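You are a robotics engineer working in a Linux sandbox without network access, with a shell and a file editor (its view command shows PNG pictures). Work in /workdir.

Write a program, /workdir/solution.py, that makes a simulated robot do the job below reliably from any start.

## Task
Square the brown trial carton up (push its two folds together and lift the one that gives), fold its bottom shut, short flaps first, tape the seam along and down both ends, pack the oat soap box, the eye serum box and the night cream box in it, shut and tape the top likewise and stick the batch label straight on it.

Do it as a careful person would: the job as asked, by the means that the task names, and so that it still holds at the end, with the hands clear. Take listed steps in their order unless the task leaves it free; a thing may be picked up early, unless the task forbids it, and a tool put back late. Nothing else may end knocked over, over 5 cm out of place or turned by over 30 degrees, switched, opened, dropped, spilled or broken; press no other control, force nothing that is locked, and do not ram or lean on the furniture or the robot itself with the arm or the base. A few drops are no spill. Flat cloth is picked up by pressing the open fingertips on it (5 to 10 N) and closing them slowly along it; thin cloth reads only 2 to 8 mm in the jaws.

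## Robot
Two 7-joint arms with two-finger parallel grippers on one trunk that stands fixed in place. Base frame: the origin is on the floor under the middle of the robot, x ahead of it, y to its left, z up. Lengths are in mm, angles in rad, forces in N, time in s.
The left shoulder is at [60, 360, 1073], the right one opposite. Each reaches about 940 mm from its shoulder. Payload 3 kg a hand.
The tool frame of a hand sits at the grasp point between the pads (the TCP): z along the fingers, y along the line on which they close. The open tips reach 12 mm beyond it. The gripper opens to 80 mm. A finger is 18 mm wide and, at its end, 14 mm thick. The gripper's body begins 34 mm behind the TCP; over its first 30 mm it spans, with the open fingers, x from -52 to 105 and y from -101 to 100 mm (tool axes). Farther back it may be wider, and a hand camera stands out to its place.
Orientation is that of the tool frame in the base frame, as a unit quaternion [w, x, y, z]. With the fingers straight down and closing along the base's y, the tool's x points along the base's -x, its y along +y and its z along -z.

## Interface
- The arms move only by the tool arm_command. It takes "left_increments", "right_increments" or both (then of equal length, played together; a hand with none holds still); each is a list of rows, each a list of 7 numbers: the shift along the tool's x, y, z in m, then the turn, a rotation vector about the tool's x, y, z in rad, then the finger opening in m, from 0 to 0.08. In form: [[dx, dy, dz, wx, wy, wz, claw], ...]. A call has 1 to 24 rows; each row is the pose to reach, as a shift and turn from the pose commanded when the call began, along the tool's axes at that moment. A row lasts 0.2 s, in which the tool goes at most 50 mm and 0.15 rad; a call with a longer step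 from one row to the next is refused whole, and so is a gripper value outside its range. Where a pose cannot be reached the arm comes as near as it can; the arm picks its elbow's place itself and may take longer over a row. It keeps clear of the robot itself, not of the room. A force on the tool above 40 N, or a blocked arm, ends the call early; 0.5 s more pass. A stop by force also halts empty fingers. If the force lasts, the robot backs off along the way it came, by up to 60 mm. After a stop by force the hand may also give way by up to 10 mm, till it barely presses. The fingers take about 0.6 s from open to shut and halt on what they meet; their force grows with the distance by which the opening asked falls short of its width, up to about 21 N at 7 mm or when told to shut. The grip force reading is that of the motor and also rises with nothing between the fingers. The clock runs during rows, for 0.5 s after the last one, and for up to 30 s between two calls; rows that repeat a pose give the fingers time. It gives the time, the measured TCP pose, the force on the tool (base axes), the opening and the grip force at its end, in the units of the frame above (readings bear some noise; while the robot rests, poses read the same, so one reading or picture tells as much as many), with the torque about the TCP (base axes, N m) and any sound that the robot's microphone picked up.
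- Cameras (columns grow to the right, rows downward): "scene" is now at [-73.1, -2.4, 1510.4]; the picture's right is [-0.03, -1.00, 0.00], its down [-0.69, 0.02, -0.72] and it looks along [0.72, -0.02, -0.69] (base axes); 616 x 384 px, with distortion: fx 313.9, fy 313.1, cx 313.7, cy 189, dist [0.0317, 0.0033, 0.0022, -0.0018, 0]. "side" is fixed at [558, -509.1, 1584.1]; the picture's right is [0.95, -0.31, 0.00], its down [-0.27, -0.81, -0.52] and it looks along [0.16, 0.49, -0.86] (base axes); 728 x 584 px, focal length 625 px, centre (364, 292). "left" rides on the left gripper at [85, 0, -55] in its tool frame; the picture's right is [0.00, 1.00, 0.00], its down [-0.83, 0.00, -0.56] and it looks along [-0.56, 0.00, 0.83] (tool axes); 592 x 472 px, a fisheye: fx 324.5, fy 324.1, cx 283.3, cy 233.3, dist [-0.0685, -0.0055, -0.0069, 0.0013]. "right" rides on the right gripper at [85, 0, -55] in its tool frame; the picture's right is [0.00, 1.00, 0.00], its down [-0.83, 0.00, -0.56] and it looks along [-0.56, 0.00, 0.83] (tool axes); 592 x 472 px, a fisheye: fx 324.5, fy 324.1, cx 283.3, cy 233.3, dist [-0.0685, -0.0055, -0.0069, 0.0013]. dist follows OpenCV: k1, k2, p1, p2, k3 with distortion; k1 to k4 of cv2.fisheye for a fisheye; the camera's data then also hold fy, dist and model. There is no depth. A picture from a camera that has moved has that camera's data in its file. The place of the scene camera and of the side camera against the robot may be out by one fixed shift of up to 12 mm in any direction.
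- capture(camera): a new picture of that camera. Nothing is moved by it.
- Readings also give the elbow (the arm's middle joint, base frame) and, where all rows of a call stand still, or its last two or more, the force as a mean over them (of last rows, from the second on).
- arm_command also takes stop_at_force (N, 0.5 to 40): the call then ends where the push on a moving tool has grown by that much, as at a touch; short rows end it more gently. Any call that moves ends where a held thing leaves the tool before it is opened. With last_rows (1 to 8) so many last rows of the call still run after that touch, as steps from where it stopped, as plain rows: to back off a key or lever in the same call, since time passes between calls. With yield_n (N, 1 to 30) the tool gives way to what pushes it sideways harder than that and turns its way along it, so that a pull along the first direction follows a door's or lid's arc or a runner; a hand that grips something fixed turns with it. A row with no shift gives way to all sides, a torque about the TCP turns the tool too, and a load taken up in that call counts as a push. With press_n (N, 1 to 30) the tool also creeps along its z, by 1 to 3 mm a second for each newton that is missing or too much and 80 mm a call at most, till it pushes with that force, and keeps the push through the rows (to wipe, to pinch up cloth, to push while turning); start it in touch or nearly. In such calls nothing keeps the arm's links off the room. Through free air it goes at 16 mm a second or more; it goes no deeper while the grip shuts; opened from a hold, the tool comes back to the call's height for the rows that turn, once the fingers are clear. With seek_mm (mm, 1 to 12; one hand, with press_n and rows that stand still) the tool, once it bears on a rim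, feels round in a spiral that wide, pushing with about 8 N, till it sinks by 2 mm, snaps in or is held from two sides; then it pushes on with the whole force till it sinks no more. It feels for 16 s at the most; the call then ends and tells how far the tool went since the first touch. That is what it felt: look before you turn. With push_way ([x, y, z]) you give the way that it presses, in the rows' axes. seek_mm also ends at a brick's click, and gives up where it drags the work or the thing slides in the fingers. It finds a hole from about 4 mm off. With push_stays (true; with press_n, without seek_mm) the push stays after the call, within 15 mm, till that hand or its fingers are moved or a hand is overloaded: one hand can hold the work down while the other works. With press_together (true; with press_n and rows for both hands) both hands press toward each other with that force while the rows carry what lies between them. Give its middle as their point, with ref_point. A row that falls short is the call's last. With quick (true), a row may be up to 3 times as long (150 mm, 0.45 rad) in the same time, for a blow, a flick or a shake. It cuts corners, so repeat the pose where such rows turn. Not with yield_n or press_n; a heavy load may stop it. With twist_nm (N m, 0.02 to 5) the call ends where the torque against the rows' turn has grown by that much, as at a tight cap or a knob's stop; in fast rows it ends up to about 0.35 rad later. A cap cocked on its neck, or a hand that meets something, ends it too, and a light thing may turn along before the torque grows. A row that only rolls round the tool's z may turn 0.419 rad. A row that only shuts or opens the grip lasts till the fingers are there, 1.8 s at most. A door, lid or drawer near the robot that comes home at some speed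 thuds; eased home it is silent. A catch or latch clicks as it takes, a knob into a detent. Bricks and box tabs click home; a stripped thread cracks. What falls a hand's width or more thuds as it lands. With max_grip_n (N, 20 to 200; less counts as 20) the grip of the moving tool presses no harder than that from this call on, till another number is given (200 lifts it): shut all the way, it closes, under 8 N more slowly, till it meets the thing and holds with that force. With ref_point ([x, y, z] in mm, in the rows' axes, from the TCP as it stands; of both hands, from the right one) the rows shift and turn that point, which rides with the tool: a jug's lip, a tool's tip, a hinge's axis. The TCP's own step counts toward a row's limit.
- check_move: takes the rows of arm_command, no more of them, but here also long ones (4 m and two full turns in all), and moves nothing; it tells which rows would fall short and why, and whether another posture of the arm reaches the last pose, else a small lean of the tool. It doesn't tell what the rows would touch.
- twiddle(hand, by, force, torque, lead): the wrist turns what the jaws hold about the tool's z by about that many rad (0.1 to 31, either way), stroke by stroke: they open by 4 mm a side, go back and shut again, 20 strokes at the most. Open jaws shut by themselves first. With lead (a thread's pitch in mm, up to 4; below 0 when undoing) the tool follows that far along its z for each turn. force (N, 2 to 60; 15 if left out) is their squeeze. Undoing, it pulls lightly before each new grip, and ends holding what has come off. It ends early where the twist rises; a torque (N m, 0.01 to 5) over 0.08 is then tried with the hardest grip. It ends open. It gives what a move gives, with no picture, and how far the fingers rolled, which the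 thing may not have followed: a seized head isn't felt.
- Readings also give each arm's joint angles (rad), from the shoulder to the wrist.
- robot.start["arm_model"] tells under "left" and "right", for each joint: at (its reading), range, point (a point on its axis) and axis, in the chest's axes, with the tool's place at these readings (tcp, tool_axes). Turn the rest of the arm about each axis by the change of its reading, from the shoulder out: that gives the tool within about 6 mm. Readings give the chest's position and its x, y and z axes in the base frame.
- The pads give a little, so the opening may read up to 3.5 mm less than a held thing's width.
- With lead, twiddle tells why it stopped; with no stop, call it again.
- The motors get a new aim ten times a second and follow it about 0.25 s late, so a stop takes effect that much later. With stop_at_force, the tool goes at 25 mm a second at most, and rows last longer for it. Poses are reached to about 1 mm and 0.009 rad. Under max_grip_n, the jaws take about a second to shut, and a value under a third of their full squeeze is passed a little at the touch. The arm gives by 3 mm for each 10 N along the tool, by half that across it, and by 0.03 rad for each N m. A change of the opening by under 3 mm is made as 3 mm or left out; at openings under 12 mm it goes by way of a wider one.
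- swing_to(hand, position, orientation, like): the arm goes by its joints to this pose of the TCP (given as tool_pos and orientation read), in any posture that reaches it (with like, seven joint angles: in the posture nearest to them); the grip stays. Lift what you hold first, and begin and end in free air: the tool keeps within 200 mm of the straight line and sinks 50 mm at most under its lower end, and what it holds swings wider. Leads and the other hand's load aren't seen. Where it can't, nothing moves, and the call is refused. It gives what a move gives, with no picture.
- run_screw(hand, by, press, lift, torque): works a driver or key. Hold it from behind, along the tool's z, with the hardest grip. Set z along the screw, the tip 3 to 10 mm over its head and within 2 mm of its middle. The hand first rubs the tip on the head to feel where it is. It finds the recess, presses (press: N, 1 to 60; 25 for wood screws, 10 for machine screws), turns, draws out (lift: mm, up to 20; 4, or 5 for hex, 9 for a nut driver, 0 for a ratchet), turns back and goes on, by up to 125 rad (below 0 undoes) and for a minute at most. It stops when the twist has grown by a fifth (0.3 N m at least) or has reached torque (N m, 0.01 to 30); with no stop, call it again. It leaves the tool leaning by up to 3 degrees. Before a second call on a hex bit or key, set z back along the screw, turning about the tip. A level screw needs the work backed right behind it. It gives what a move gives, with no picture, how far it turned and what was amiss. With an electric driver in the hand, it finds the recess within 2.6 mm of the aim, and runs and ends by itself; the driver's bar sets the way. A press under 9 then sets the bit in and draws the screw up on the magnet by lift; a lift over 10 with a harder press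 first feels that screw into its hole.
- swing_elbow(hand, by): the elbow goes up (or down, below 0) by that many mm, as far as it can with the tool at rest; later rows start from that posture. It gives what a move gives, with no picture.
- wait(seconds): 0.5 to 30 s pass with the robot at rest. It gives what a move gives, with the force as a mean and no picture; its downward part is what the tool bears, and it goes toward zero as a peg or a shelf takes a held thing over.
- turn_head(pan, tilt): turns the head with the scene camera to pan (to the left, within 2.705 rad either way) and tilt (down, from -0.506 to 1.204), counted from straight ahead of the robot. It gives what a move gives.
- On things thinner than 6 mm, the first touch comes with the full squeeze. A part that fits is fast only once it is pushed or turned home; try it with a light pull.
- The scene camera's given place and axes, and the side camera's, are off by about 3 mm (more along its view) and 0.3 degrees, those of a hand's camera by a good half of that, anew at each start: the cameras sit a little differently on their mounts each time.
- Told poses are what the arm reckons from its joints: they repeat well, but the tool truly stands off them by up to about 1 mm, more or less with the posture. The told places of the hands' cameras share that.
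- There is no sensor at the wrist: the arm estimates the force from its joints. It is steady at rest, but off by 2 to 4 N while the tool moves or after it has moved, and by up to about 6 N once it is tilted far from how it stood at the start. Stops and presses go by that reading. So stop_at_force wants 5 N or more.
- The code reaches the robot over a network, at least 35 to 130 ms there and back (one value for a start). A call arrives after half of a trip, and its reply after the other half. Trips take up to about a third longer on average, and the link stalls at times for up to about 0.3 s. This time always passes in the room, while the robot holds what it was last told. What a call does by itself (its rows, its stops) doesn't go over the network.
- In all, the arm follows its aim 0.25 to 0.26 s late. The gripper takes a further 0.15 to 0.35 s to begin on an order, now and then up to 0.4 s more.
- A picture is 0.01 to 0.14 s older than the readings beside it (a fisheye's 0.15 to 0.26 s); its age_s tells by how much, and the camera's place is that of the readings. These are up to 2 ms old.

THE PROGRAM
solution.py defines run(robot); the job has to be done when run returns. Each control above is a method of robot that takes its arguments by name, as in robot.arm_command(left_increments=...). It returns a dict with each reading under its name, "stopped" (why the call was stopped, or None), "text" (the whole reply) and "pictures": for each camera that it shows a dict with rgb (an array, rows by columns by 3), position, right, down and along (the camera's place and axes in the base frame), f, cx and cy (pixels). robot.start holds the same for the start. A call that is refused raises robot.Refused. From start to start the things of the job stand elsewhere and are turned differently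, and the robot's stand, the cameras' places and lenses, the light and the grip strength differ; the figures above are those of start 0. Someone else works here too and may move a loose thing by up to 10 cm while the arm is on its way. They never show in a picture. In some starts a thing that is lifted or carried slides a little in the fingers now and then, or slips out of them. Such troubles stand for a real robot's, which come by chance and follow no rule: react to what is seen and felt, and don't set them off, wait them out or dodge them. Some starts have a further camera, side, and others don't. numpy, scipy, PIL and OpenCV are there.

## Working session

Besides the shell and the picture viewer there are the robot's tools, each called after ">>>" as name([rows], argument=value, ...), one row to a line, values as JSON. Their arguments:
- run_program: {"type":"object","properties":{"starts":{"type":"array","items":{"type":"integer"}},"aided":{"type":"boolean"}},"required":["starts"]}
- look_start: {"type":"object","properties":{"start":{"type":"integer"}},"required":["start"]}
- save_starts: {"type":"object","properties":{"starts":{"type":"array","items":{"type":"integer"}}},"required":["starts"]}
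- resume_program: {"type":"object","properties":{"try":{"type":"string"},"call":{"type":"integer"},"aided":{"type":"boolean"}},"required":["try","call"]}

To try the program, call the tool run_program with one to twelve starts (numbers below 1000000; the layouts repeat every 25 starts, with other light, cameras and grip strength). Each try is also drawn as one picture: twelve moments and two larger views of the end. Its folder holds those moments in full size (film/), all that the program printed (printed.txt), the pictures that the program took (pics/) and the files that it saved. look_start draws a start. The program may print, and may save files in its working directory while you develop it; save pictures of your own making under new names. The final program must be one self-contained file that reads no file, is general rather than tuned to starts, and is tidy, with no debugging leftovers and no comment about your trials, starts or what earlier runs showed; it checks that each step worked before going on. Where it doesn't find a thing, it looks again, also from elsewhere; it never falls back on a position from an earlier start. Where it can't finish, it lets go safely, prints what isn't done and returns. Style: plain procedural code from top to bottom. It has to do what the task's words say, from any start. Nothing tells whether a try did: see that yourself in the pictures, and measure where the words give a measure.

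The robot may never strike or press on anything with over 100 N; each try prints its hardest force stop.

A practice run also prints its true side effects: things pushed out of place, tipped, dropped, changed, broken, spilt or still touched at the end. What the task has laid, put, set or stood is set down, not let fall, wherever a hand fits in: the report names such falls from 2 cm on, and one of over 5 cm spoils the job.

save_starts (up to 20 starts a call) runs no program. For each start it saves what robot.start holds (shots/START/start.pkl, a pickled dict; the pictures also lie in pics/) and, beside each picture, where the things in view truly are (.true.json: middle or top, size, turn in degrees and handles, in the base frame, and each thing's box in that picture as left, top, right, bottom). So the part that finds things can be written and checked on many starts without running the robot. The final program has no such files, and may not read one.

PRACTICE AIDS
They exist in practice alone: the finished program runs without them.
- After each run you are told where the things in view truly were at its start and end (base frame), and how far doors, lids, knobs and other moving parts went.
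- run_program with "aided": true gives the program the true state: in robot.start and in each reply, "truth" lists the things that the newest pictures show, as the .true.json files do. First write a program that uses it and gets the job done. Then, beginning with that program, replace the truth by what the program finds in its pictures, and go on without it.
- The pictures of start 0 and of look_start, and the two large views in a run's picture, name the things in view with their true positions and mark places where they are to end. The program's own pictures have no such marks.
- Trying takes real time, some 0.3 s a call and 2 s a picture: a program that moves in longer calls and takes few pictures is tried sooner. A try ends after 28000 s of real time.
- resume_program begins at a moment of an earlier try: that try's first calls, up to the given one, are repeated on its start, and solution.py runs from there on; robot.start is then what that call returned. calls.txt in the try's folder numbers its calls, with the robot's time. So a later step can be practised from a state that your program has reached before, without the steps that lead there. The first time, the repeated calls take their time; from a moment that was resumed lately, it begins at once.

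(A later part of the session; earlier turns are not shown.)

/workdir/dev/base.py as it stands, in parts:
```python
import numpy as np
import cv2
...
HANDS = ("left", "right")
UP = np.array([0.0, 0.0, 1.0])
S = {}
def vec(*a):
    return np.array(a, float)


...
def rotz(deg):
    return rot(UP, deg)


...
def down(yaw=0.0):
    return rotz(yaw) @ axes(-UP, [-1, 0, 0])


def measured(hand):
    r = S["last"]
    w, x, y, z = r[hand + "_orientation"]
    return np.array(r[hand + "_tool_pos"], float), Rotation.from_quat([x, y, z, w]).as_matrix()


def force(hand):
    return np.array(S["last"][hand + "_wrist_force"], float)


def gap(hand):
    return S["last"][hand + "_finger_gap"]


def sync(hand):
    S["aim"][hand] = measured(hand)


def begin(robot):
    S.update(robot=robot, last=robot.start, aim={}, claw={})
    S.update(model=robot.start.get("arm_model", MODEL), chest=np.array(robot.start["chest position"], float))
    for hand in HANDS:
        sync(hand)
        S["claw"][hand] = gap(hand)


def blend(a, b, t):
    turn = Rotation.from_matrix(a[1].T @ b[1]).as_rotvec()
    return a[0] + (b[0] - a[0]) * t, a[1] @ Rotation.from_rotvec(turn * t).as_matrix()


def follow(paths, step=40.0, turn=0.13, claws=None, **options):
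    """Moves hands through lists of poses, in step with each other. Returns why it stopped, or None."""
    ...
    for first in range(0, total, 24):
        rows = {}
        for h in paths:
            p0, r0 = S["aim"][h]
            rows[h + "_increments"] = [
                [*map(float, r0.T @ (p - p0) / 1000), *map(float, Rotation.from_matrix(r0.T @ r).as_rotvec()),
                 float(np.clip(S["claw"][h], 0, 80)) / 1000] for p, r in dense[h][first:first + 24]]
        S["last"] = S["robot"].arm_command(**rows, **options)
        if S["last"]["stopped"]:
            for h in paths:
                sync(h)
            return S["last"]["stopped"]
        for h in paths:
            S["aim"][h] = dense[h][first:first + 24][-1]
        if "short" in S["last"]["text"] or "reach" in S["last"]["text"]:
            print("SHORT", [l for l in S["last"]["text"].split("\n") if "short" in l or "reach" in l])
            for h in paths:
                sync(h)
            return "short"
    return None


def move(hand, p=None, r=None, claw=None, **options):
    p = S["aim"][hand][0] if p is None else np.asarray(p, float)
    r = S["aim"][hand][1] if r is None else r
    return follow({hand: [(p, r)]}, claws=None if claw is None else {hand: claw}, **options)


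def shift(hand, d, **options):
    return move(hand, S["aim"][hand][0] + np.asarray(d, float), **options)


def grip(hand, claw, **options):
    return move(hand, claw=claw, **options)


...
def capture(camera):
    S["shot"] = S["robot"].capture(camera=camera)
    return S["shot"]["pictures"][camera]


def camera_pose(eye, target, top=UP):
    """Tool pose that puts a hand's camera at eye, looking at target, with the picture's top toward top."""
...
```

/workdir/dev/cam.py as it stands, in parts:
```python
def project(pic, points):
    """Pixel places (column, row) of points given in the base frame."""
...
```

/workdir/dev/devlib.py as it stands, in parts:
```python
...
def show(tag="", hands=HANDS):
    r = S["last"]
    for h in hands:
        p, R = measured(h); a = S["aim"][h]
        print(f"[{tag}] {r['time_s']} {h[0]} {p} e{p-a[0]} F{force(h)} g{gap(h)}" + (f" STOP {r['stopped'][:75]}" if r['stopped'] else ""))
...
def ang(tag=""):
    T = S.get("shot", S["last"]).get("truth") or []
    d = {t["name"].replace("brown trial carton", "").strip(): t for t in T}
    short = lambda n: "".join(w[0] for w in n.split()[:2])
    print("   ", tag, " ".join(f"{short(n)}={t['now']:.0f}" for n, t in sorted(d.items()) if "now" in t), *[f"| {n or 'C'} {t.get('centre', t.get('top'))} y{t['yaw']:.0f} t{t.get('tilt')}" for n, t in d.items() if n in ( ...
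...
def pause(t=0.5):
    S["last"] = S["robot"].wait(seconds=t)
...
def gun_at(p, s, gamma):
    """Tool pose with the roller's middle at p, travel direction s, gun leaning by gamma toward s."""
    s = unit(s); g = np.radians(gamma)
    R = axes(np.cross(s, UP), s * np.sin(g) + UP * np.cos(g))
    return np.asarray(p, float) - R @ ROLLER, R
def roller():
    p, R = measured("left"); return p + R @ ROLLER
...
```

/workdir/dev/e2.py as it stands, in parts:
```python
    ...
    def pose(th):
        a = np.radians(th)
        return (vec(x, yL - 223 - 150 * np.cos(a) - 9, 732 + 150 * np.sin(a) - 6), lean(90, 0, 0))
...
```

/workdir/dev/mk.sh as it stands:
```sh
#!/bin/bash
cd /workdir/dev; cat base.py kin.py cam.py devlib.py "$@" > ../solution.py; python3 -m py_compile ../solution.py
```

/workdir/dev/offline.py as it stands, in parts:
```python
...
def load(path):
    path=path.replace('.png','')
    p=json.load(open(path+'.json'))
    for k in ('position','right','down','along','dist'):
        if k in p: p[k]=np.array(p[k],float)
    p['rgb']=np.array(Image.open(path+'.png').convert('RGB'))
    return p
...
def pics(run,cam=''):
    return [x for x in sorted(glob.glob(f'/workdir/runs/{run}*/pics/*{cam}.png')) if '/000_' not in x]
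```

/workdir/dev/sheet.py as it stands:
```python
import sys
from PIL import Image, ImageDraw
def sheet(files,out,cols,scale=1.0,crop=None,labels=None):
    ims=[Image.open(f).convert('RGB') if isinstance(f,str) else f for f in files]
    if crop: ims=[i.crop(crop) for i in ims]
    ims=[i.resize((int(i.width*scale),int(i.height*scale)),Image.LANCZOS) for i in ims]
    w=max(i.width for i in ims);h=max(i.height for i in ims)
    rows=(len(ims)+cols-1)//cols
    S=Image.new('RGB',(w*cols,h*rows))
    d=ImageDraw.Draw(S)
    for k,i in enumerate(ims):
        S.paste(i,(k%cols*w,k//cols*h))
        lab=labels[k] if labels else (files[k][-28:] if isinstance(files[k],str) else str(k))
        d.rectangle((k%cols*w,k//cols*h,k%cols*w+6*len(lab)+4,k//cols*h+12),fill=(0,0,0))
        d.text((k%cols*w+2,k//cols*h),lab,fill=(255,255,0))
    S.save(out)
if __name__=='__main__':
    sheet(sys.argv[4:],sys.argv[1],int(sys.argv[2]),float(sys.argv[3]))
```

View /tmp/a.png

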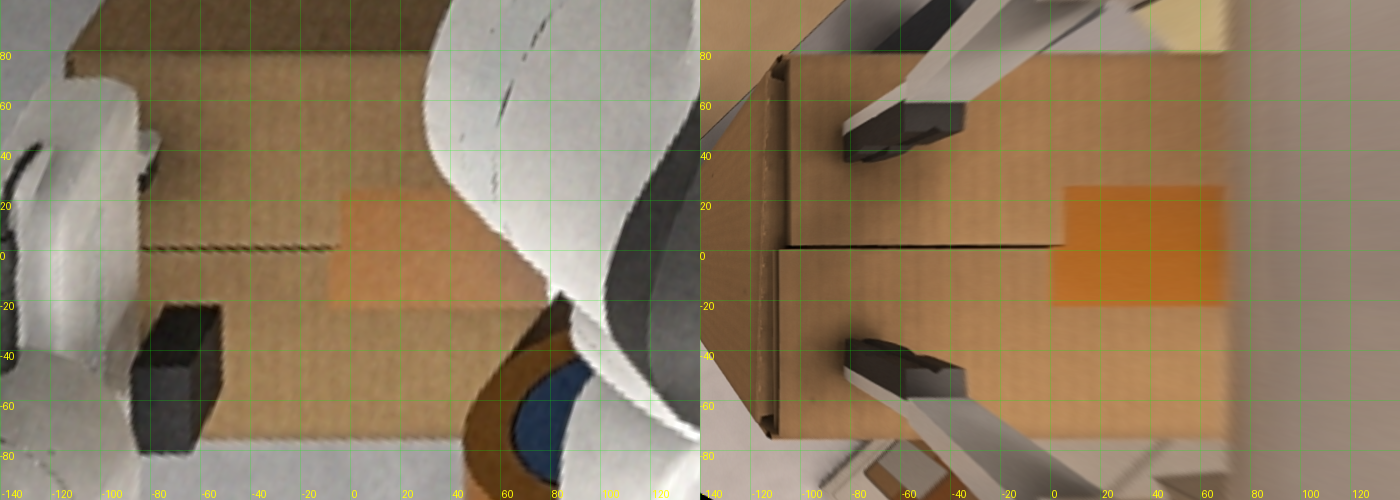

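>>> resume_program(try="034_start2", call=241, aided=true)

```text
start 2: the program ran to its end; ended at 445 s after 22 calls; force stops 0; side effects: tc carton back bottom is still touched; tc carton front bottom is still touched; tc gun is still touched; picture: runs/035_start2/film.png
truly, at the start (base frame, mm): brown trial carton middle [735.0, 105.0, 732.0], turned -90.0 degrees; oat soap box middle [617.0, -418.0, 745.0], turned -3.0 degrees; brown trial carton inside top [690.0, 105.0, 808.0], turned -90.0 degrees; eye serum box middle [833.0, -316.0, 747.0], turned 118.0 degrees; night cream box middle [730.0, -294.0, 750.0], turned 59.0 degrees; batch label middle [675.0, 315.0, 805.0], turned -90.0 degrees; brown trial carton left bottom flap middle [650.0, 140.0, 738.0], turned to 0.0 degrees (shut 90.0, open 0.0); brown trial carton front bottom flap middle [646.0, 105.0, 732.0], turned to 0.0 degrees (shut 90.0, open 0.0); label feeder middle [701.0, 315.0, 767.0], turned -90.0 degrees; brown trial carton left wall middle [735.0, 140.0, 738.0], turned to 2.0 degrees (shut 90.0, open 0.0); brown trial carton back bottom flap middle [646.0, -45.0, 741.0], turned to 0.0 degrees (shut 90.0, open 0.0); brown trial carton right bottom flap middle [650.0, -80.0, 734.0], turned to -0.0 degrees (shut 90.0, open 0.0); brown trial carton back wall middle [735.0, -45.0, 741.0], turned to 178.0 degrees (shut 90.0, open 0.0); brown trial carton left top flap middle [820.0, 140.0, 738.0], turned to 0.0 degrees (shut 90.0, open 0.0); brown trial carton front top flap middle [824.0, 105.0, 732.0], turned to 0.0 degrees (shut 90.0, open 0.0)
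truly, at the end (base frame, mm): brown trial carton middle [667.0, 45.0, 856.0], turned -134.0 degrees; oat soap box middle [617.0, -418.0, 745.0], turned -3.0 degrees; brown trial carton inside top [723.0, -8.0, 901.0], turned -134.0 degrees; eye serum box middle [790.0, -450.0, 747.0], turned -90.0 degrees; night cream box middle [700.0, -500.0, 750.0], turned 90.0 degrees; batch label middle [667.0, 340.0, 805.0], turned -102.0 degrees; brown trial carton right bottom flap middle [670.0, -64.0, 895.0], turned to 102.2 degrees (shut 90.0, open 0.0); brown trial carton right wall middle [644.0, -91.0, 856.0], turned to 88.1 degrees (shut 90.0, open 0.0); blue tape gun middle [855.0, 123.0, 1015.0], turned -134.0 degrees; brown trial carton back bottom flap middle [747.0, -38.0, 907.0], turned to 90.0 degrees (shut 90.0, open 0.0); brown trial carton front bottom flap middle [695.0, 19.0, 907.0], turned to 89.9 degrees (shut 90.0, open 0.0); brown trial carton back wall middle [775.0, -65.0, 856.0], turned to 91.9 degrees (shut 90.0, open 0.0); brown trial carton left bottom flap middle [771.0, 44.0, 902.0], turned to 92.0 degrees (shut 90.0, open 0.0); brown trial carton right top flap middle [644.0, -91.0, 772.0], turned to -0.0 degrees (shut 90.0, open 0.0); brown trial carton front top flap middle [668.0, 45.0, 768.0], turned to 0.9 degrees (shut 90.0, open 0.0); brown trial carton left wall middle [798.0, 71.0, 856.0], turned to 88.1 degrees (shut 90.0, open 0.0)
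truly, parts that move: brown trial carton left bottom flap turns from 90 (shut) to 0 (open) degrees: 0 at the start, 0 to 92 on the way, 92 at the end; brown trial carton front bottom flap turns from 90 (shut) to 0 (open) degrees: 0 at the start, 0 to 90.4 on the way, 89.9 at the end; brown trial carton left wall turns from 90 (shut) to 0 (open) degrees: 2 at the start, 2 to 88.1 on the way, 88.1 at the end; brown trial carton back bottom flap turns from 90 (shut) to 0 (open) degrees: 0 at the start, 0 to 90.5 on the way, 90 at the end; brown trial carton right bottom flap turns from 90 (shut) to 0 (open) degrees: -0 at the start, -0 to 102.2 on the way, 102.2 at the end; brown trial carton back wall turns from 90 (shut) to 0 (open) degrees: 178 at the start, 91.9 to 178 on the way, 91.9 at the end; brown trial carton left top flap turns from 90 (shut) to 0 (open) degrees: 0 at the start, 0 to 0 on the way, 0 at the end; brown trial carton front top flap turns from 90 (shut) to 0 (open) degrees: 0 at the start, 0 to 1.2 on the way, 0.9 at the end
[103.7   0.3 920.8]
 50 [116.4   1.1 918.1] F [-1.2 -0.9 -1.8] gap 21.8 R [-1.  -1.9  1.8] None
30 55 [122.1   0.3 915.3] F [-3.3 -1.8 -6. ] gap 22.1 R [-0.6 -1.8  2. ] None
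60 60 [126.2  -1.6 911.3] F [-3.1 -0.1 -5.1] gap 22.1 R [ 0.  -1.4  1.3] None
90 65 [127.5  -0.7 905.4] F [-2.6 -1.4 -4.4] gap 22.1 R [-0.8 -1.9  2.2] None
     bb=90 bt=1 bw=92 fb=90 ft=1 lb=92 rb=102 rt=-0 rw=88 | C [668.0, 46.0, 856.0] y-134 t90 | inside [724.0, -7.0, 901.0] y-134 tNone
15 65 [127.6  -1.4 890.8] F [-3.3 -1.1 -4.6] gap 22.1 R [-0.2 -1.7  1.8] None
30 65 [128.3  -1.  875.1] F [-3.1 -2.3 -4.1] gap 22.1 R [-0.5 -1.9  2.1] None
45 65 [128.4  -1.1 860.8] F [-3.4 -1.1 -4.8] gap 22.1 R [-0.4 -2.   2. ] None
     bb=90 bt=1 bw=92 fb=90 ft=1 lb=92 rb=102 rt=-0 rw=88 | C [668.0, 46.0, 856.0] y-134 t90 | inside [724.0, -7.0, 901.0] y-134 tNone
cut 55 [130.6  -0.4 860.8] F [-3.6 -1.4 -5.4] gap 22.1 R [ 0.  -1.8  1.5] None

cut 45 [130.2  -1.3 861.6] F [-1.8 -1.3 -5.9] gap 22.1 R [ 0.3 -1.7  1.4] None

cut 38 [129.5   0.2 861. ] F [-2.5 -1.2 -6.4] gap 22.1 R [ 0.5 -1.3  1.7] None

cut 32 [131.1  -1.1 860.9] F [-2.1 -1.9 -5.4] gap 22.1 R [ 0.1 -1.7  1.2] None

cut 26 [131.5  -1.1 860.8] F [-1.8 -0.5 -4.8] gap 22.1 R [-0.6 -2.3  1.2] None

off 30 [143.   -0.5 861.6] F [-2.3 -0.5 -4.7] gap 22.1 R [-0.1 -2.   2. ] None
off 30 [162.8   0.3 867.1] F [-3.4 -0.6 -5.6] gap 22.1 R [-0.2 -1.4  2. ] None
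     bb=90 bt=1 bw=92 fb=90 ft=1 lb=92 rb=102 rt=-0 rw=88 | C [667.0, 45.0, 856.0] y-134 t90 | inside [723.0, -8.0, 901.0] y-134 tNone
time_s: 444.6
left_tool_pos: [890.5, 141.7, 1047.9]
left_orientation: [0.42, 0.701, -0.094, 0.569]
left_wrist_force: [-1.9, -2.9, -5.6]
left_moment: [-0.1, -0.42, 0.22]
left_finger_gap: 22.1
left_gripper_force: 29.8
left_joint angles: [-0.546, 1.421, 1.506, 1.307, 1.115, 0.028, 1.121]
left_elbow: [369.9, 453.0, 1115.0]
right_tool_pos: [669.1, -66.0, 921.1]
right_orientation: [0.002, -0.395, 0.919, 0.001]
right_wrist_force: [-0.2, -1.4, 2.0]
right_moment: [0.23, -0.03, 0.02]
right_finger_gap: 69.7
right_gripper_force: 0.1
right_joint angles: [0.262, 0.557, 0.218, 1.689, -0.143, 0.908, -0.276]
right_elbow: [283.1, -282.0, 1299.0]
left joints allow a turn about the tool's z of: [6.283, -1.047]
chest position: [0.1, -0.0, 1072.9]
chest axes: [[1.0, 0.0, -0.0001], [0.0, 1.0, 0.0], [0.0001, 0.0, 1.0]]
head pan, tilt: [0.017, 0.808]
```

```bash
cd /workdir/dev; python3 - <<'E'
exec(open('offline.py').read())
f=pics('035'); print([x.split('/')[-1] for x in f])
C=vec(722.5,-9,0); s=rotz(46)@vec(1,0,0)
ims=[]
for x in f[-7:]:
    p=load(x); u,v=project(p,C+s*112+UP*890); k=110 if 'side' in x else 55
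    ims.append(Image.fromarray(p['rgb']).crop((int(u-k),int(v-k),int(u+k),int(v+k))).resize((440,440),Image.LANCZOS))
im=Image.new('RGB',(440*4,880))
for i,a in enumerate(ims): im.paste(a,(440*(i%4),440*(i//4)))
im.save('/tmp/a.png')
E
cat ../runs/035*/calls.txt | tail -24
```

```text
['304_side.png', '308_side.png', '309_scene.png', '315_side.png', '316_scene.png', '319_side.png', '320_scene.png']
240 422.2 s capture
241 423.6 s arm_command
242 424.3 s arm_command
243 425.9 s arm_command
244 427.2 s arm_command
245 428.6 s arm_command
246 430.0 s arm_command
247 430.1 s capture
248 431.2 s arm_command
249 432.4 s arm_command
250 433.6 s arm_command
251 433.7 s capture
252 433.8 s capture
253 435.6 s arm_command
254 437.4 s arm_command
255 438.8 s arm_command
256 440.1 s arm_command
257 441.5 s arm_command
258 441.6 s capture
259 441.7 s capture
260 443.2 s arm_command
261 444.6 s arm_command
262 444.7 s capture
263 444.8 s capture
```

View /tmp/a.png

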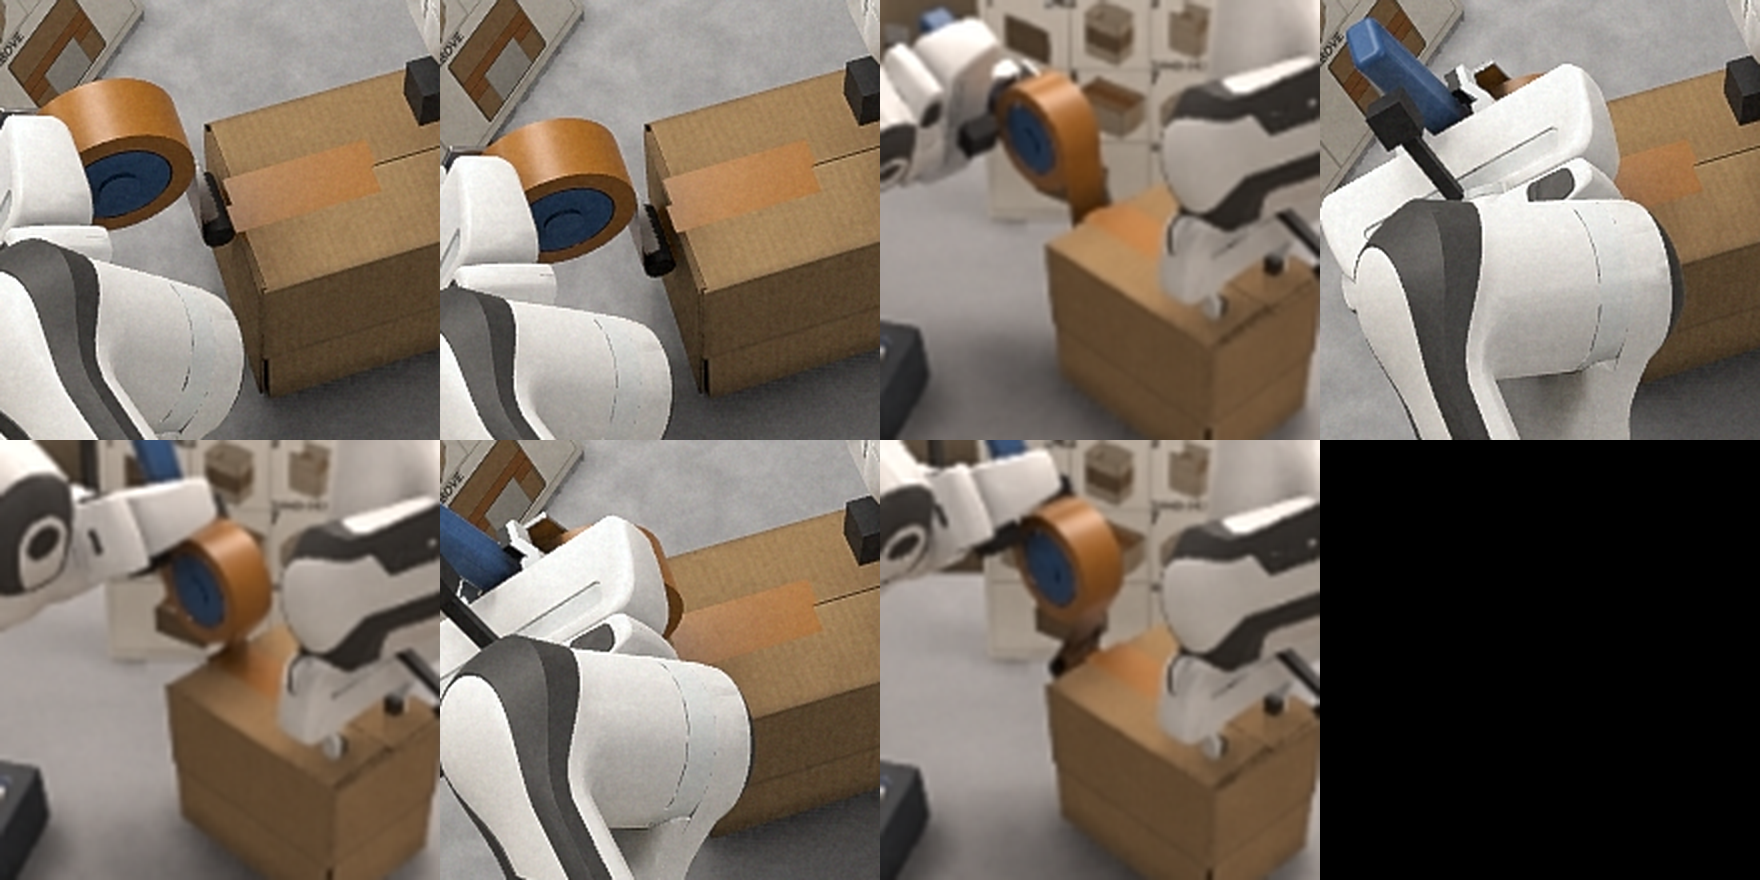

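```bash
cd /workdir/dev; cat >> devlib.py <<'E'
def resumed():
    """After a resume: find the commanded pose again by a stop-free zero move."""
    pass
def gun_down(p=vec(709, 511, 0)):
    move("left", [650, 400, 1150]); move("left", [p[0], p[1], 950], down(10)); move("left", [p[0], p[1], 770], step=20)
    move("left", [p[0], p[1], 747], step=5); grip("left", 50); shift("left", [0, 0, 250], step=20)
def peek(hand, eye, target, top=UP):
    p, r = camera_pose(np.asarray(eye, float), target, top); move(hand, p, r); pause(0.5); return capture(hand)
E
cat > e9.py <<'E'
def run(robot):
    begin(robot)
    S["claw"].update(right=70, left=0)
    C = vec(722.5, -9, 0); s = rotz(46) @ vec(1, 0, 0); m = np.cross(UP, s); H = 907.5
    at = lambda a, b, z: C + s * a + m * b + UP * z
    shift("left", m * 60 + UP * 60, step=15); show(); capture("side"); capture("scene")
    shift("left", m * 100 + UP * 60, step=15); show(); capture("side"); capture("scene")
    gun_down(); show()
    shift("right", [0, 0, 60], step=15); capture("side"); ang()
    move("left", [800, 330, 1000], down(-90) ); pause(); capture("left")
    peek("left", at(260, 100, 1020), at(112, 0, 880), -UP)
E
./mk.sh e9.py
```

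```text
(no output)
```

>>> resume_program(try="035_start2", call=261, aided=true)

```text
start 2: the program ran to its end; ended at 473 s after 20 calls; force stops 0; side effects: none; picture: runs/036_start2/film.png
truly, at the start (base frame, mm): brown trial carton middle [735.0, 105.0, 732.0], turned -90.0 degrees; oat soap box middle [617.0, -418.0, 745.0], turned -3.0 degrees; brown trial carton inside top [690.0, 105.0, 808.0], turned -90.0 degrees; eye serum box middle [833.0, -316.0, 747.0], turned 118.0 degrees; night cream box middle [730.0, -294.0, 750.0], turned 59.0 degrees; batch label middle [675.0, 315.0, 805.0], turned -90.0 degrees; brown trial carton left bottom flap middle [650.0, 140.0, 738.0], turned to 0.0 degrees (shut 90.0, open 0.0); brown trial carton front bottom flap middle [646.0, 105.0, 732.0], turned to 0.0 degrees (shut 90.0, open 0.0); label feeder middle [701.0, 315.0, 767.0], turned -90.0 degrees; brown trial carton left wall middle [735.0, 140.0, 738.0], turned to 2.0 degrees (shut 90.0, open 0.0); brown trial carton back bottom flap middle [646.0, -45.0, 741.0], turned to 0.0 degrees (shut 90.0, open 0.0); brown trial carton right bottom flap middle [650.0, -80.0, 734.0], turned to -0.0 degrees (shut 90.0, open 0.0); brown trial carton back wall middle [735.0, -45.0, 741.0], turned to 178.0 degrees (shut 90.0, open 0.0); brown trial carton left top flap middle [820.0, 140.0, 738.0], turned to 0.0 degrees (shut 90.0, open 0.0); brown trial carton front top flap middle [824.0, 105.0, 732.0], turned to 0.0 degrees (shut 90.0, open 0.0)
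truly, at the end (base frame, mm): brown trial carton middle [668.0, 45.0, 856.0], turned -134.0 degrees; oat soap box middle [617.0, -418.0, 745.0], turned -3.0 degrees; brown trial carton inside top [723.0, -8.0, 901.0], turned -134.0 degrees; eye serum box middle [790.0, -450.0, 747.0], turned -90.0 degrees; night cream box middle [700.0, -500.0, 750.0], turned 90.0 degrees; batch label middle [667.0, 340.0, 805.0], turned -102.0 degrees; brown trial carton right bottom flap middle [671.0, -64.0, 895.0], turned to 102.2 degrees (shut 90.0, open 0.0); brown trial carton back bottom flap middle [748.0, -38.0, 907.0], turned to 90.0 degrees (shut 90.0, open 0.0); brown trial carton front bottom flap middle [695.0, 18.0, 907.0], turned to 89.9 degrees (shut 90.0, open 0.0); brown trial carton right wall middle [644.0, -91.0, 856.0], turned to 88.1 degrees (shut 90.0, open 0.0); brown trial carton left bottom flap middle [772.0, 44.0, 902.0], turned to 91.9 degrees (shut 90.0, open 0.0); brown trial carton left wall middle [799.0, 71.0, 856.0], turned to 88.1 degrees (shut 90.0, open 0.0); brown trial carton back wall middle [775.0, -65.0, 856.0], turned to 91.9 degrees (shut 90.0, open 0.0); brown trial carton right top flap middle [644.0, -91.0, 772.0], turned to -0.0 degrees (shut 90.0, open 0.0); brown trial carton left top flap middle [799.0, 71.0, 772.0], turned to 0.0 degrees (shut 90.0, open 0.0); brown trial carton front top flap middle [668.0, 45.0, 768.0], turned to 0.8 degrees (shut 90.0, open 0.0)
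truly, parts that move: brown trial carton left bottom flap turns from 90 (shut) to 0 (open) degrees: 0 at the start, 0 to 92 on the way, 91.9 at the end; brown trial carton front bottom flap turns from 90 (shut) to 0 (open) degrees: 0 at the start, 0 to 90 on the way, 89.9 at the end; brown trial carton left wall turns from 90 (shut) to 0 (open) degrees: 2 at the start, 2 to 88.1 on the way, 88.1 at the end; brown trial carton back bottom flap turns from 90 (shut) to 0 (open) degrees: 0 at the start, 0 to 90 on the way, 90 at the end; brown trial carton right bottom flap turns from 90 (shut) to 0 (open) degrees: -0 at the start, -0 to 102.2 on the way, 102.2 at the end; brown trial carton back wall turns from 90 (shut) to 0 (open) degrees: 178 at the start, 91.9 to 178 on the way, 91.9 at the end; brown trial carton left top flap turns from 90 (shut) to 0 (open) degrees: 0 at the start, 0 to 0 on the way, 0 at the end; brown trial carton front top flap turns from 90 (shut) to 0 (open) degrees: 0 at the start, 0 to 1 on the way, 0.8 at the end
[] 446.4 l [ 847.7  183.7 1106.9] e[ 0.5  0.6 -0.7] F[-0.3 -2.2 -5.6] g22.1
[] 446.4 r [669.1 -66.  921.1] e[0. 0. 0.] F[ 0.1 -2.3  2.1] g69.7
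[] 448.7 l [ 775.1  252.5 1167.1] e[-0.2 -0.  -0.5] F[-0.7 -3.6 -6.9] g22.1
[] 448.7 r [669.  -66.  921.1] e[-0.1  0.   0. ] F[-0.4 -2.2  2.2] g69.7
[] 464.0 l [710.  511.2 995.2] e[ 1.   0.2 -1.8] F[-1.2  1.  -0.7] g50.1
[] 464.0 r [669.5 -65.9 921.1] e[0.4 0.1 0. ] F[-0.3  2.   4.1] g69.7
     bb=90 bw=92 fb=90 ft=1 lb=92 lw=88 rb=102 rt=-0 rw=88 | C [668.0, 45.0, 856.0] y-134 t90 | inside [723.0, -8.0, 901.0] y-134 tNone
```

```bash
cd /workdir/dev; python3 - <<'E'
exec(open('offline.py').read())
f=pics('036'); print([x.split('/')[-1] for x in f])
sheet([f[-7],f[-6],f[-3],f[-2],f[-1]],'/tmp/a.png',3,0.85)
E
```

```text
['322_side.png', '323_scene.png', '325_side.png', '326_scene.png', '334_side.png', '337_left.png', '341_left.png']
```

View /tmp/a.png

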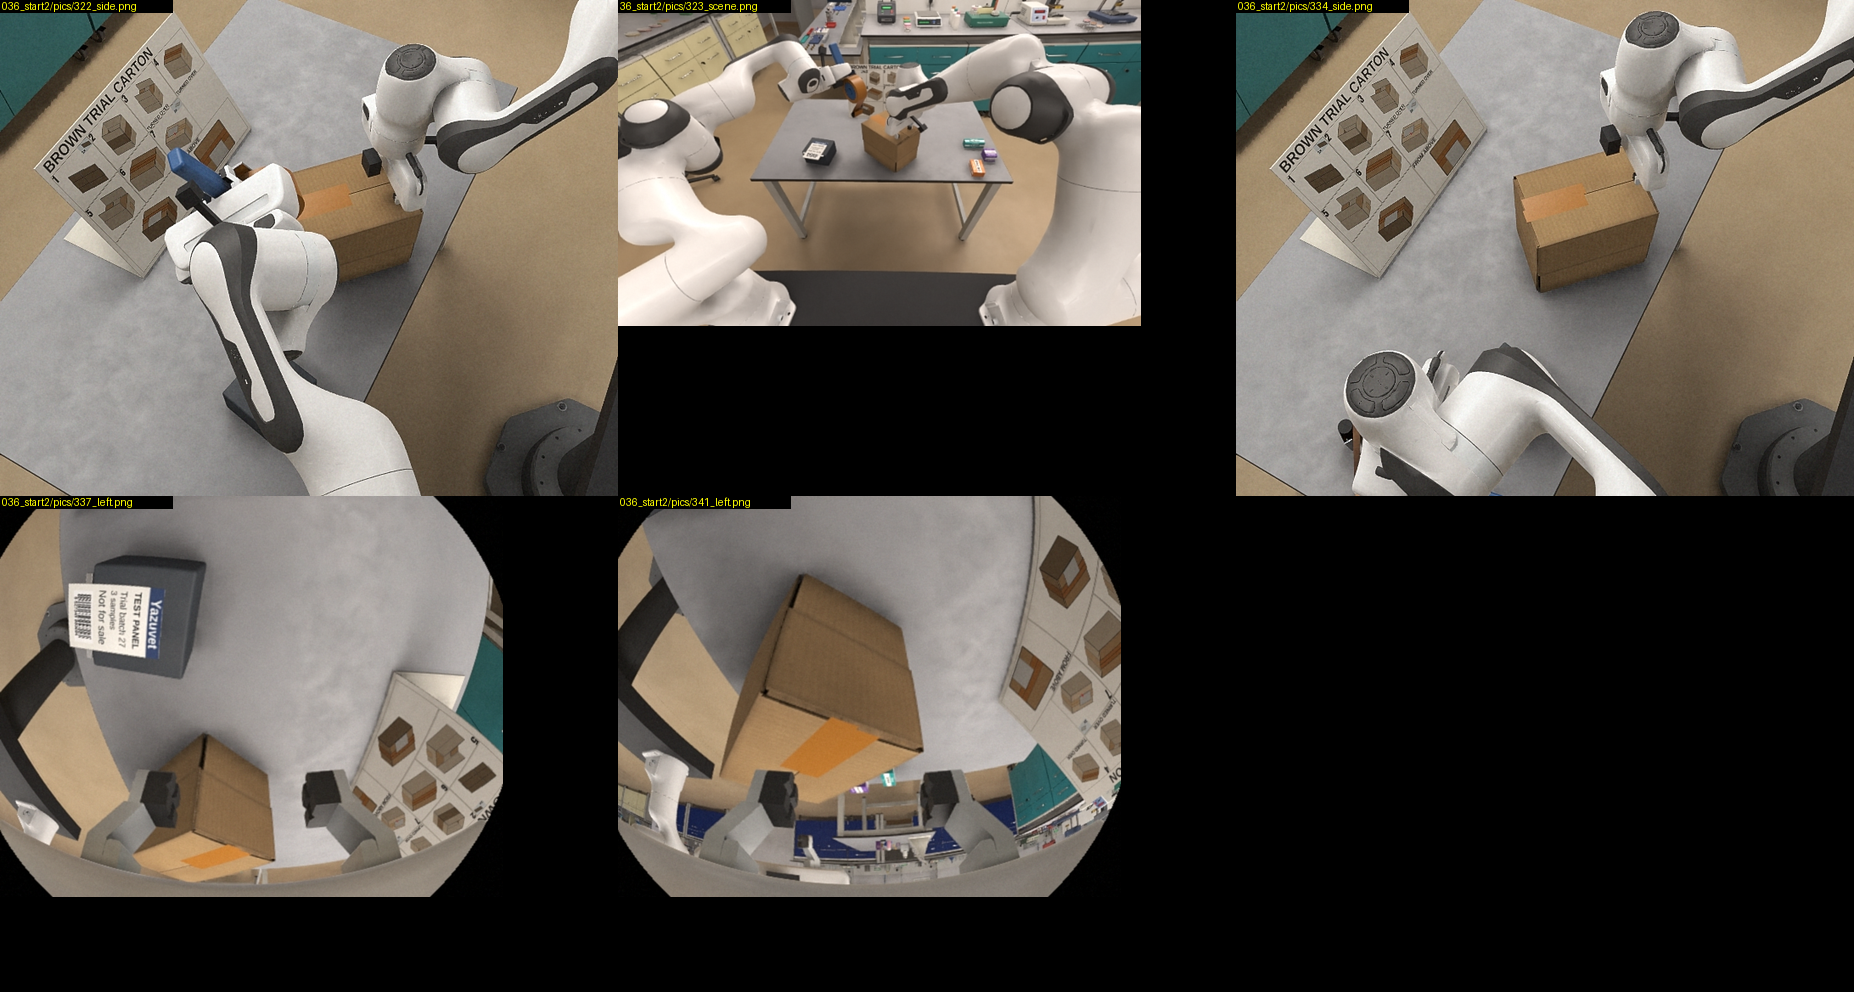

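```bash
cd /workdir/dev
cat > e10.py <<'E'
def run(robot):
    begin(robot)
    S["claw"].update(right=70, left=0)
    C = vec(722.5, -9, 0); s = rotz(46) @ vec(1, 0, 0); m = np.cross(UP, s); H = 907.5
    loc = lambda p: vec((p - C) @ s, (p - C) @ m, p[2])
    for k in (10, 15, 25, 40, 60):
        shift("left", UP * k, step=8); f = force("left"); print(loc(roller()), vec(f @ s, f @ m, f[2]), [l for l in S["last"]["text"].split("\n") if not l.startswith(("left", "right", "chest", "head", "time"))])
        capture("scene"); capture("right")
E
./mk.sh e10.py
```

```text
(no output)
```

>>> resume_program(try="034_start2", call=237, aided=true)

```text
start 2: the program ran to its end; ended at 428 s after 15 calls; force stops 0; side effects: tc carton back bottom is still touched; tc carton front bottom is still touched; tc gun is still touched; picture: runs/037_start2/film.png
truly, at the start (base frame, mm): brown trial carton middle [735.0, 105.0, 732.0], turned -90.0 degrees; oat soap box middle [617.0, -418.0, 745.0], turned -3.0 degrees; brown trial carton inside top [690.0, 105.0, 808.0], turned -90.0 degrees; eye serum box middle [833.0, -316.0, 747.0], turned 118.0 degrees; night cream box middle [730.0, -294.0, 750.0], turned 59.0 degrees; batch label middle [675.0, 315.0, 805.0], turned -90.0 degrees; brown trial carton left bottom flap middle [650.0, 140.0, 738.0], turned to 0.0 degrees (shut 90.0, open 0.0); brown trial carton front bottom flap middle [646.0, 105.0, 732.0], turned to 0.0 degrees (shut 90.0, open 0.0); label feeder middle [701.0, 315.0, 767.0], turned -90.0 degrees; brown trial carton left wall middle [735.0, 140.0, 738.0], turned to 2.0 degrees (shut 90.0, open 0.0); brown trial carton back bottom flap middle [646.0, -45.0, 741.0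], turned to 0.0 degrees (shut 90.0, open 0.0); brown trial carton right bottom flap middle [650.0, -80.0, 734.0], turned to -0.0 degrees (shut 90.0, open 0.0); brown trial carton back wall middle [735.0, -45.0, 741.0], turned to 178.0 degrees (shut 90.0, open 0.0); brown trial carton left top flap middle [820.0, 140.0, 738.0], turned to 0.0 degrees (shut 90.0, open 0.0); brown trial carton front top flap middle [824.0, 105.0, 732.0], turned to 0.0 degrees (shut 90.0, open 0.0)
truly, at the end (base frame, mm): brown trial carton middle [668.0, 46.0, 856.0], turned -134.0 degrees; oat soap box middle [617.0, -418.0, 745.0], turned -3.0 degrees; brown trial carton inside top [724.0, -7.0, 901.0], turned -134.0 degrees; eye serum box middle [790.0, -450.0, 747.0], turned -90.0 degrees; night cream box middle [700.0, -500.0, 750.0], turned 90.0 degrees; batch label middle [667.0, 340.0, 805.0], turned -102.0 degrees; brown trial carton right bottom flap middle [671.0, -63.0, 895.0], turned to 102.2 degrees (shut 90.0, open 0.0); brown trial carton right wall middle [645.0, -90.0, 856.0], turned to 88.1 degrees (shut 90.0, open 0.0); blue tape gun middle [802.0, 68.0, 1203.0], turned -133.0 degrees; brown trial carton back bottom flap middle [748.0, -37.0, 907.0], turned to 90.0 degrees (shut 90.0, open 0.0); brown trial carton front bottom flap middle [696.0, 20.0, 907.0], turned to 90.0 degrees (shut 90.0, open 0.0); brown trial carton back wall middle [776.0, -64.0, 856.0], turned to 91.9 degrees (shut 90.0, open 0.0); brown trial carton left bottom flap middle [772.0, 45.0, 902.0], turned to 92.0 degrees (shut 90.0, open 0.0); brown trial carton right top flap middle [645.0, -89.0, 772.0], turned to -0.0 degrees (shut 90.0, open 0.0); brown trial carton back top flap middle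 [775.0, -63.0, 768.0], turned to 1.0 degrees (shut 90.0, open 0.0); brown trial carton front top flap middle [669.0, 46.0, 768.0], turned to 0.9 degrees (shut 90.0, open 0.0)
truly, parts that move: brown trial carton left bottom flap turns from 90 (shut) to 0 (open) degrees: 0 at the start, 0 to 92 on the way, 92 at the end; brown trial carton front bottom flap turns from 90 (shut) to 0 (open) degrees: 0 at the start, 0 to 90.4 on the way, 90 at the end; brown trial carton left wall turns from 90 (shut) to 0 (open) degrees: 2 at the start, 2 to 88.1 on the way, 88.1 at the end; brown trial carton back bottom flap turns from 90 (shut) to 0 (open) degrees: 0 at the start, 0 to 90.5 on the way, 90 at the end; brown trial carton right bottom flap turns from 90 (shut) to 0 (open) degrees: -0 at the start, -0 to 102.2 on the way, 102.2 at the end; brown trial carton back wall turns from 90 (shut) to 0 (open) degrees: 178 at the start, 91.9 to 178 on the way, 91.9 at the end; brown trial carton left top flap turns from 90 (shut) to 0 (open) degrees: 0 at the start, 0 to 0 on the way, 0 at the end; brown trial carton front top flap turns from 90 (shut) to 0 (open) degrees: 0 at the start, 0 to 1.2 on the way, 0.9 at the end
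[ 51.   -0.4 926.7] [-3.2 -1.9 -5.7] []
[ 50.5  -0.1 942. ] [-3.2 -0.6 -6.6] []
[ 49.9  -0.6 966.8] [-3.3 -0.7 -5.9] []
[  49.    -0.6 1007.1] [-3.  -0.8 -6. ] []
[  47.5   -0.4 1067.4] [-3.3 -1.3 -5.8] ['heard: snap']
```

```bash
cd /workdir/dev; python3 - <<'E'
exec(open('offline.py').read())
f=pics('037','scene'); g=pics('037','right')
C=vec(722.5,-9,0); s=rotz(46)@vec(1,0,0)
ims=[]
for x in f[-5:]:
    p=load(x); u,v=project(p,C+s*50+UP*970); k=55
    ims.append(Image.fromarray(p['rgb']).crop((int(u-k),int(v-k),int(u+k),int(v+k))).resize((360,360),Image.LANCZOS))
for x in g[-5:]:
    ims.append(Image.open(x).crop((200,292,380,472)).resize((360,360),Image.LANCZOS))
im=Image.new('RGB',(360*5,720))
for i,a in enumerate(ims): im.paste(a,(360*(i%5),360*(i//5)))
im.save('/tmp/a.png')
E
grep -n -i "heard" -r ../runs/035*/ ../runs/036*/ --include=*.txt | head
```

```text
(no output)
```

View /tmp/a.png

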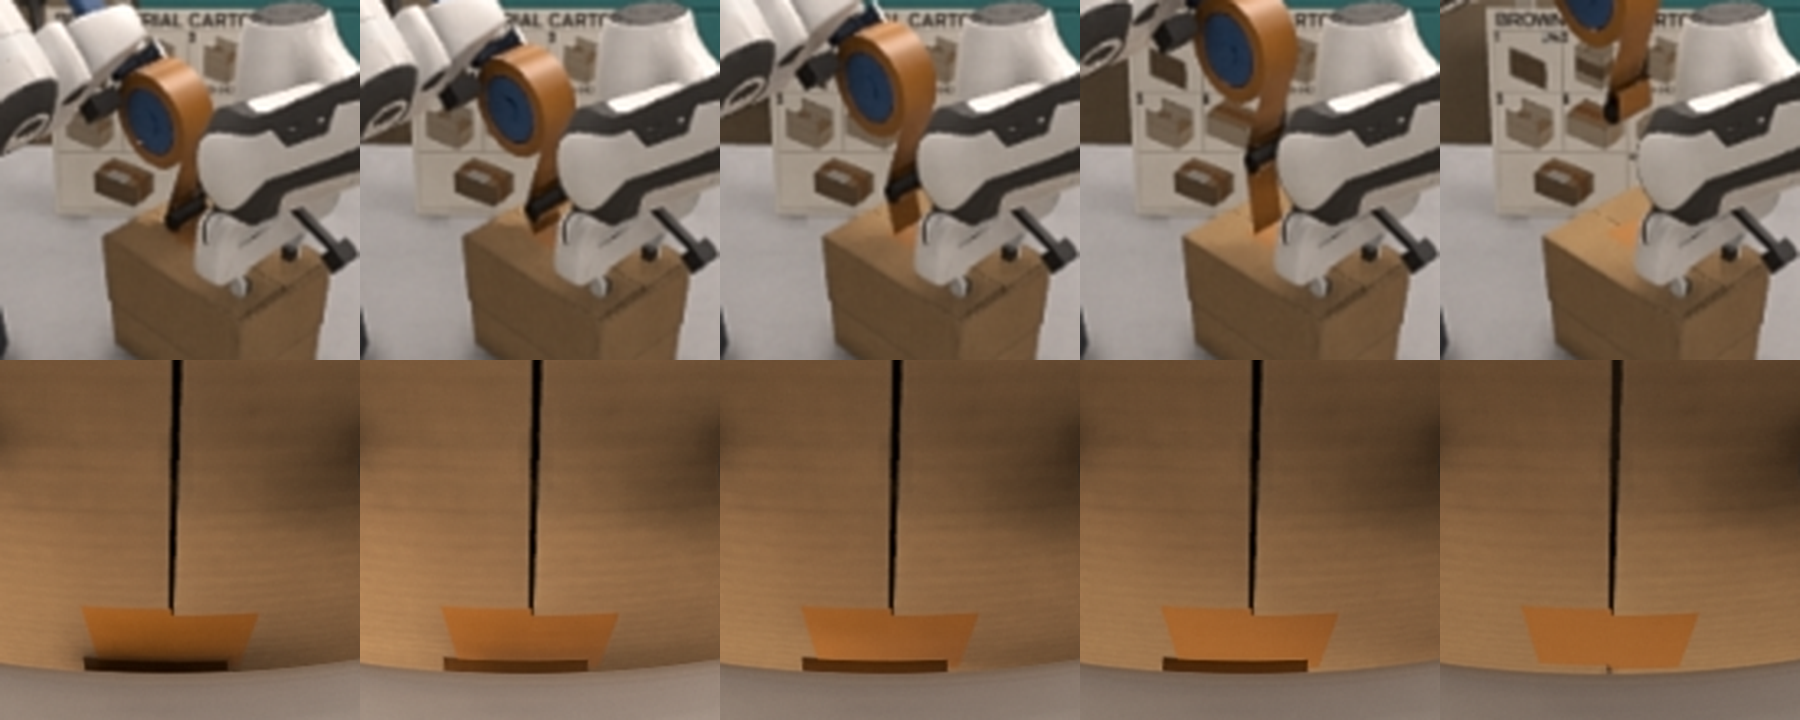

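```bash
cd /workdir/dev
python3 - <<'E'
s=open('base.py').read()
s=s.replace('''        if S["last"]["stopped"]:
            for h in paths:
                sync(h)
            return S["last"]["stopped"]
''','''        if S["last"]["stopped"]:
            for h in HANDS:
                if h in paths and "lies on the row's line" in S["last"]["stopped"]:
                    row = first + int(re.search(r"row (\\d+)", S["last"]["stopped"]).group(1)) - 1
                    way = [S["aim"][h]] + dense[h][first:row + 1]
                    fine = [blend(a, b, t) for a, b in zip(way[-3:], way[-3:][1:]) for t in np.linspace(0, 1, 101)]
                    S["aim"][h] = min(fine, key=lambda pose: np.linalg.norm(pose[0] - measured(h)[0]))
                else:
                    sync(h)
            log()
            return S["last"]["stopped"]
''')
s=s.replace('''            S["aim"][h] = dense[h][first:first + 24][-1]
''','''            S["aim"][h] = dense[h][first:first + 24][-1]
        log()
''')
s=s.replace('import numpy as np','import re\nimport numpy as np')
s=s.replace('''        S["claw"][hand] = gap(hand)
''','''        S["claw"][hand] = gap(hand)
    restore()
''')
open('base.py','w').write(s)
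d=open('devlib.py').read()
d=d.replace('''def resumed():
    """After a resume: find the commanded pose again by a stop-free zero move."""
    pass
''','''import pickle, base64, copy
LOG = []
def log():
    for l in S["last"]["text"].split("\\n"):
        if l.startswith("heard"): print("   **", S["last"]["time_s"], l)
    LOG.append((S["last"]["time_s"], copy.deepcopy({k: S[k] for k in ("aim", "claw", "job") if k in S})))
    pickle.dump(LOG, open("state.pkl", "wb"))
def restore():
    if SAVED and S["last"]["time_s"] > 0:
        old = [e for e in pickle.loads(base64.b64decode(SAVED)) if e[0] <= S["last"]["time_s"] + 0.01]
        if old:
            S.update(copy.deepcopy(old[-1][1])); LOG.extend(old[-3:])
''')
open('devlib.py','w').write(d)
E
cat > mk.sh <<'E'
#!/bin/bash
cd /workdir/dev
cat base.py kin.py cam.py devlib.py "$1" > ../solution.py
if [ -n "$2" ]; then echo "SAVED = '$(base64 -w0 $(find ../runs/$2_* -name state.pkl))'" >> ../solution.py; else echo "SAVED = None" >> ../solution.py; fi
python3 -m py_compile ../solution.py
E
cat > e8.py <<'E'
def run(robot):
    begin(robot)
    S["claw"].update(right=70, left=0)
    C = vec(722.5, -9, 0); s = rotz(46) @ vec(1, 0, 0); m = np.cross(UP, s); H = 907.5
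    at = lambda a, b, z: C + s * a + m * b + UP * z
    loc = lambda p: vec((p - C) @ s, (p - C) @ m, p[2])
    S["aim"]["left"] = gun_at(at(20, 0, H + 60), s, 45)
    E, T = 112.5, 908.5
    def go(a, z, g, tag="", **o):
        why = follow({"left": [gun_at(at(a, 0, z), s, g)]}, step=o.pop("step", 6), **o); f = force("left")
        print(tag, g, loc(roller()), "F", vec(f @ s, f @ m, f[2]), "gap", gap("left"), "R", force("right"), why)
    go(20, T + 30, 45); go(20, T + 9, 45); go(E, T + 9, 50)
    for t, g in ((30, 55), (60, 60), (90, 65)):
        go(E + 9 * np.sin(np.radians(t)), T + 9 * np.cos(np.radians(t)), g, t)
    for d in (15, 30, 50):
        go(E + 9, T - d, 65, d)
    capture("side"); ang()
    for g in (55, 50, 45, 40, 35, 30):
        go(E + 11, T - 50, g, "cut")
    go(E + 25, T - 50, 30, "off"); go(E + 45, T - 40, 30, "off")
    shift("left", m * 60 + UP * 60, step=15); shift("left", m * 100 + UP * 60, step=15)
    gun_down()
    move("left", [800, 330, 1000], down(-90))
    peek("left", at(260, 100, 1020), at(112, 0, 880), -UP)
E
./mk.sh e8.py
```

```text
(no output)
```

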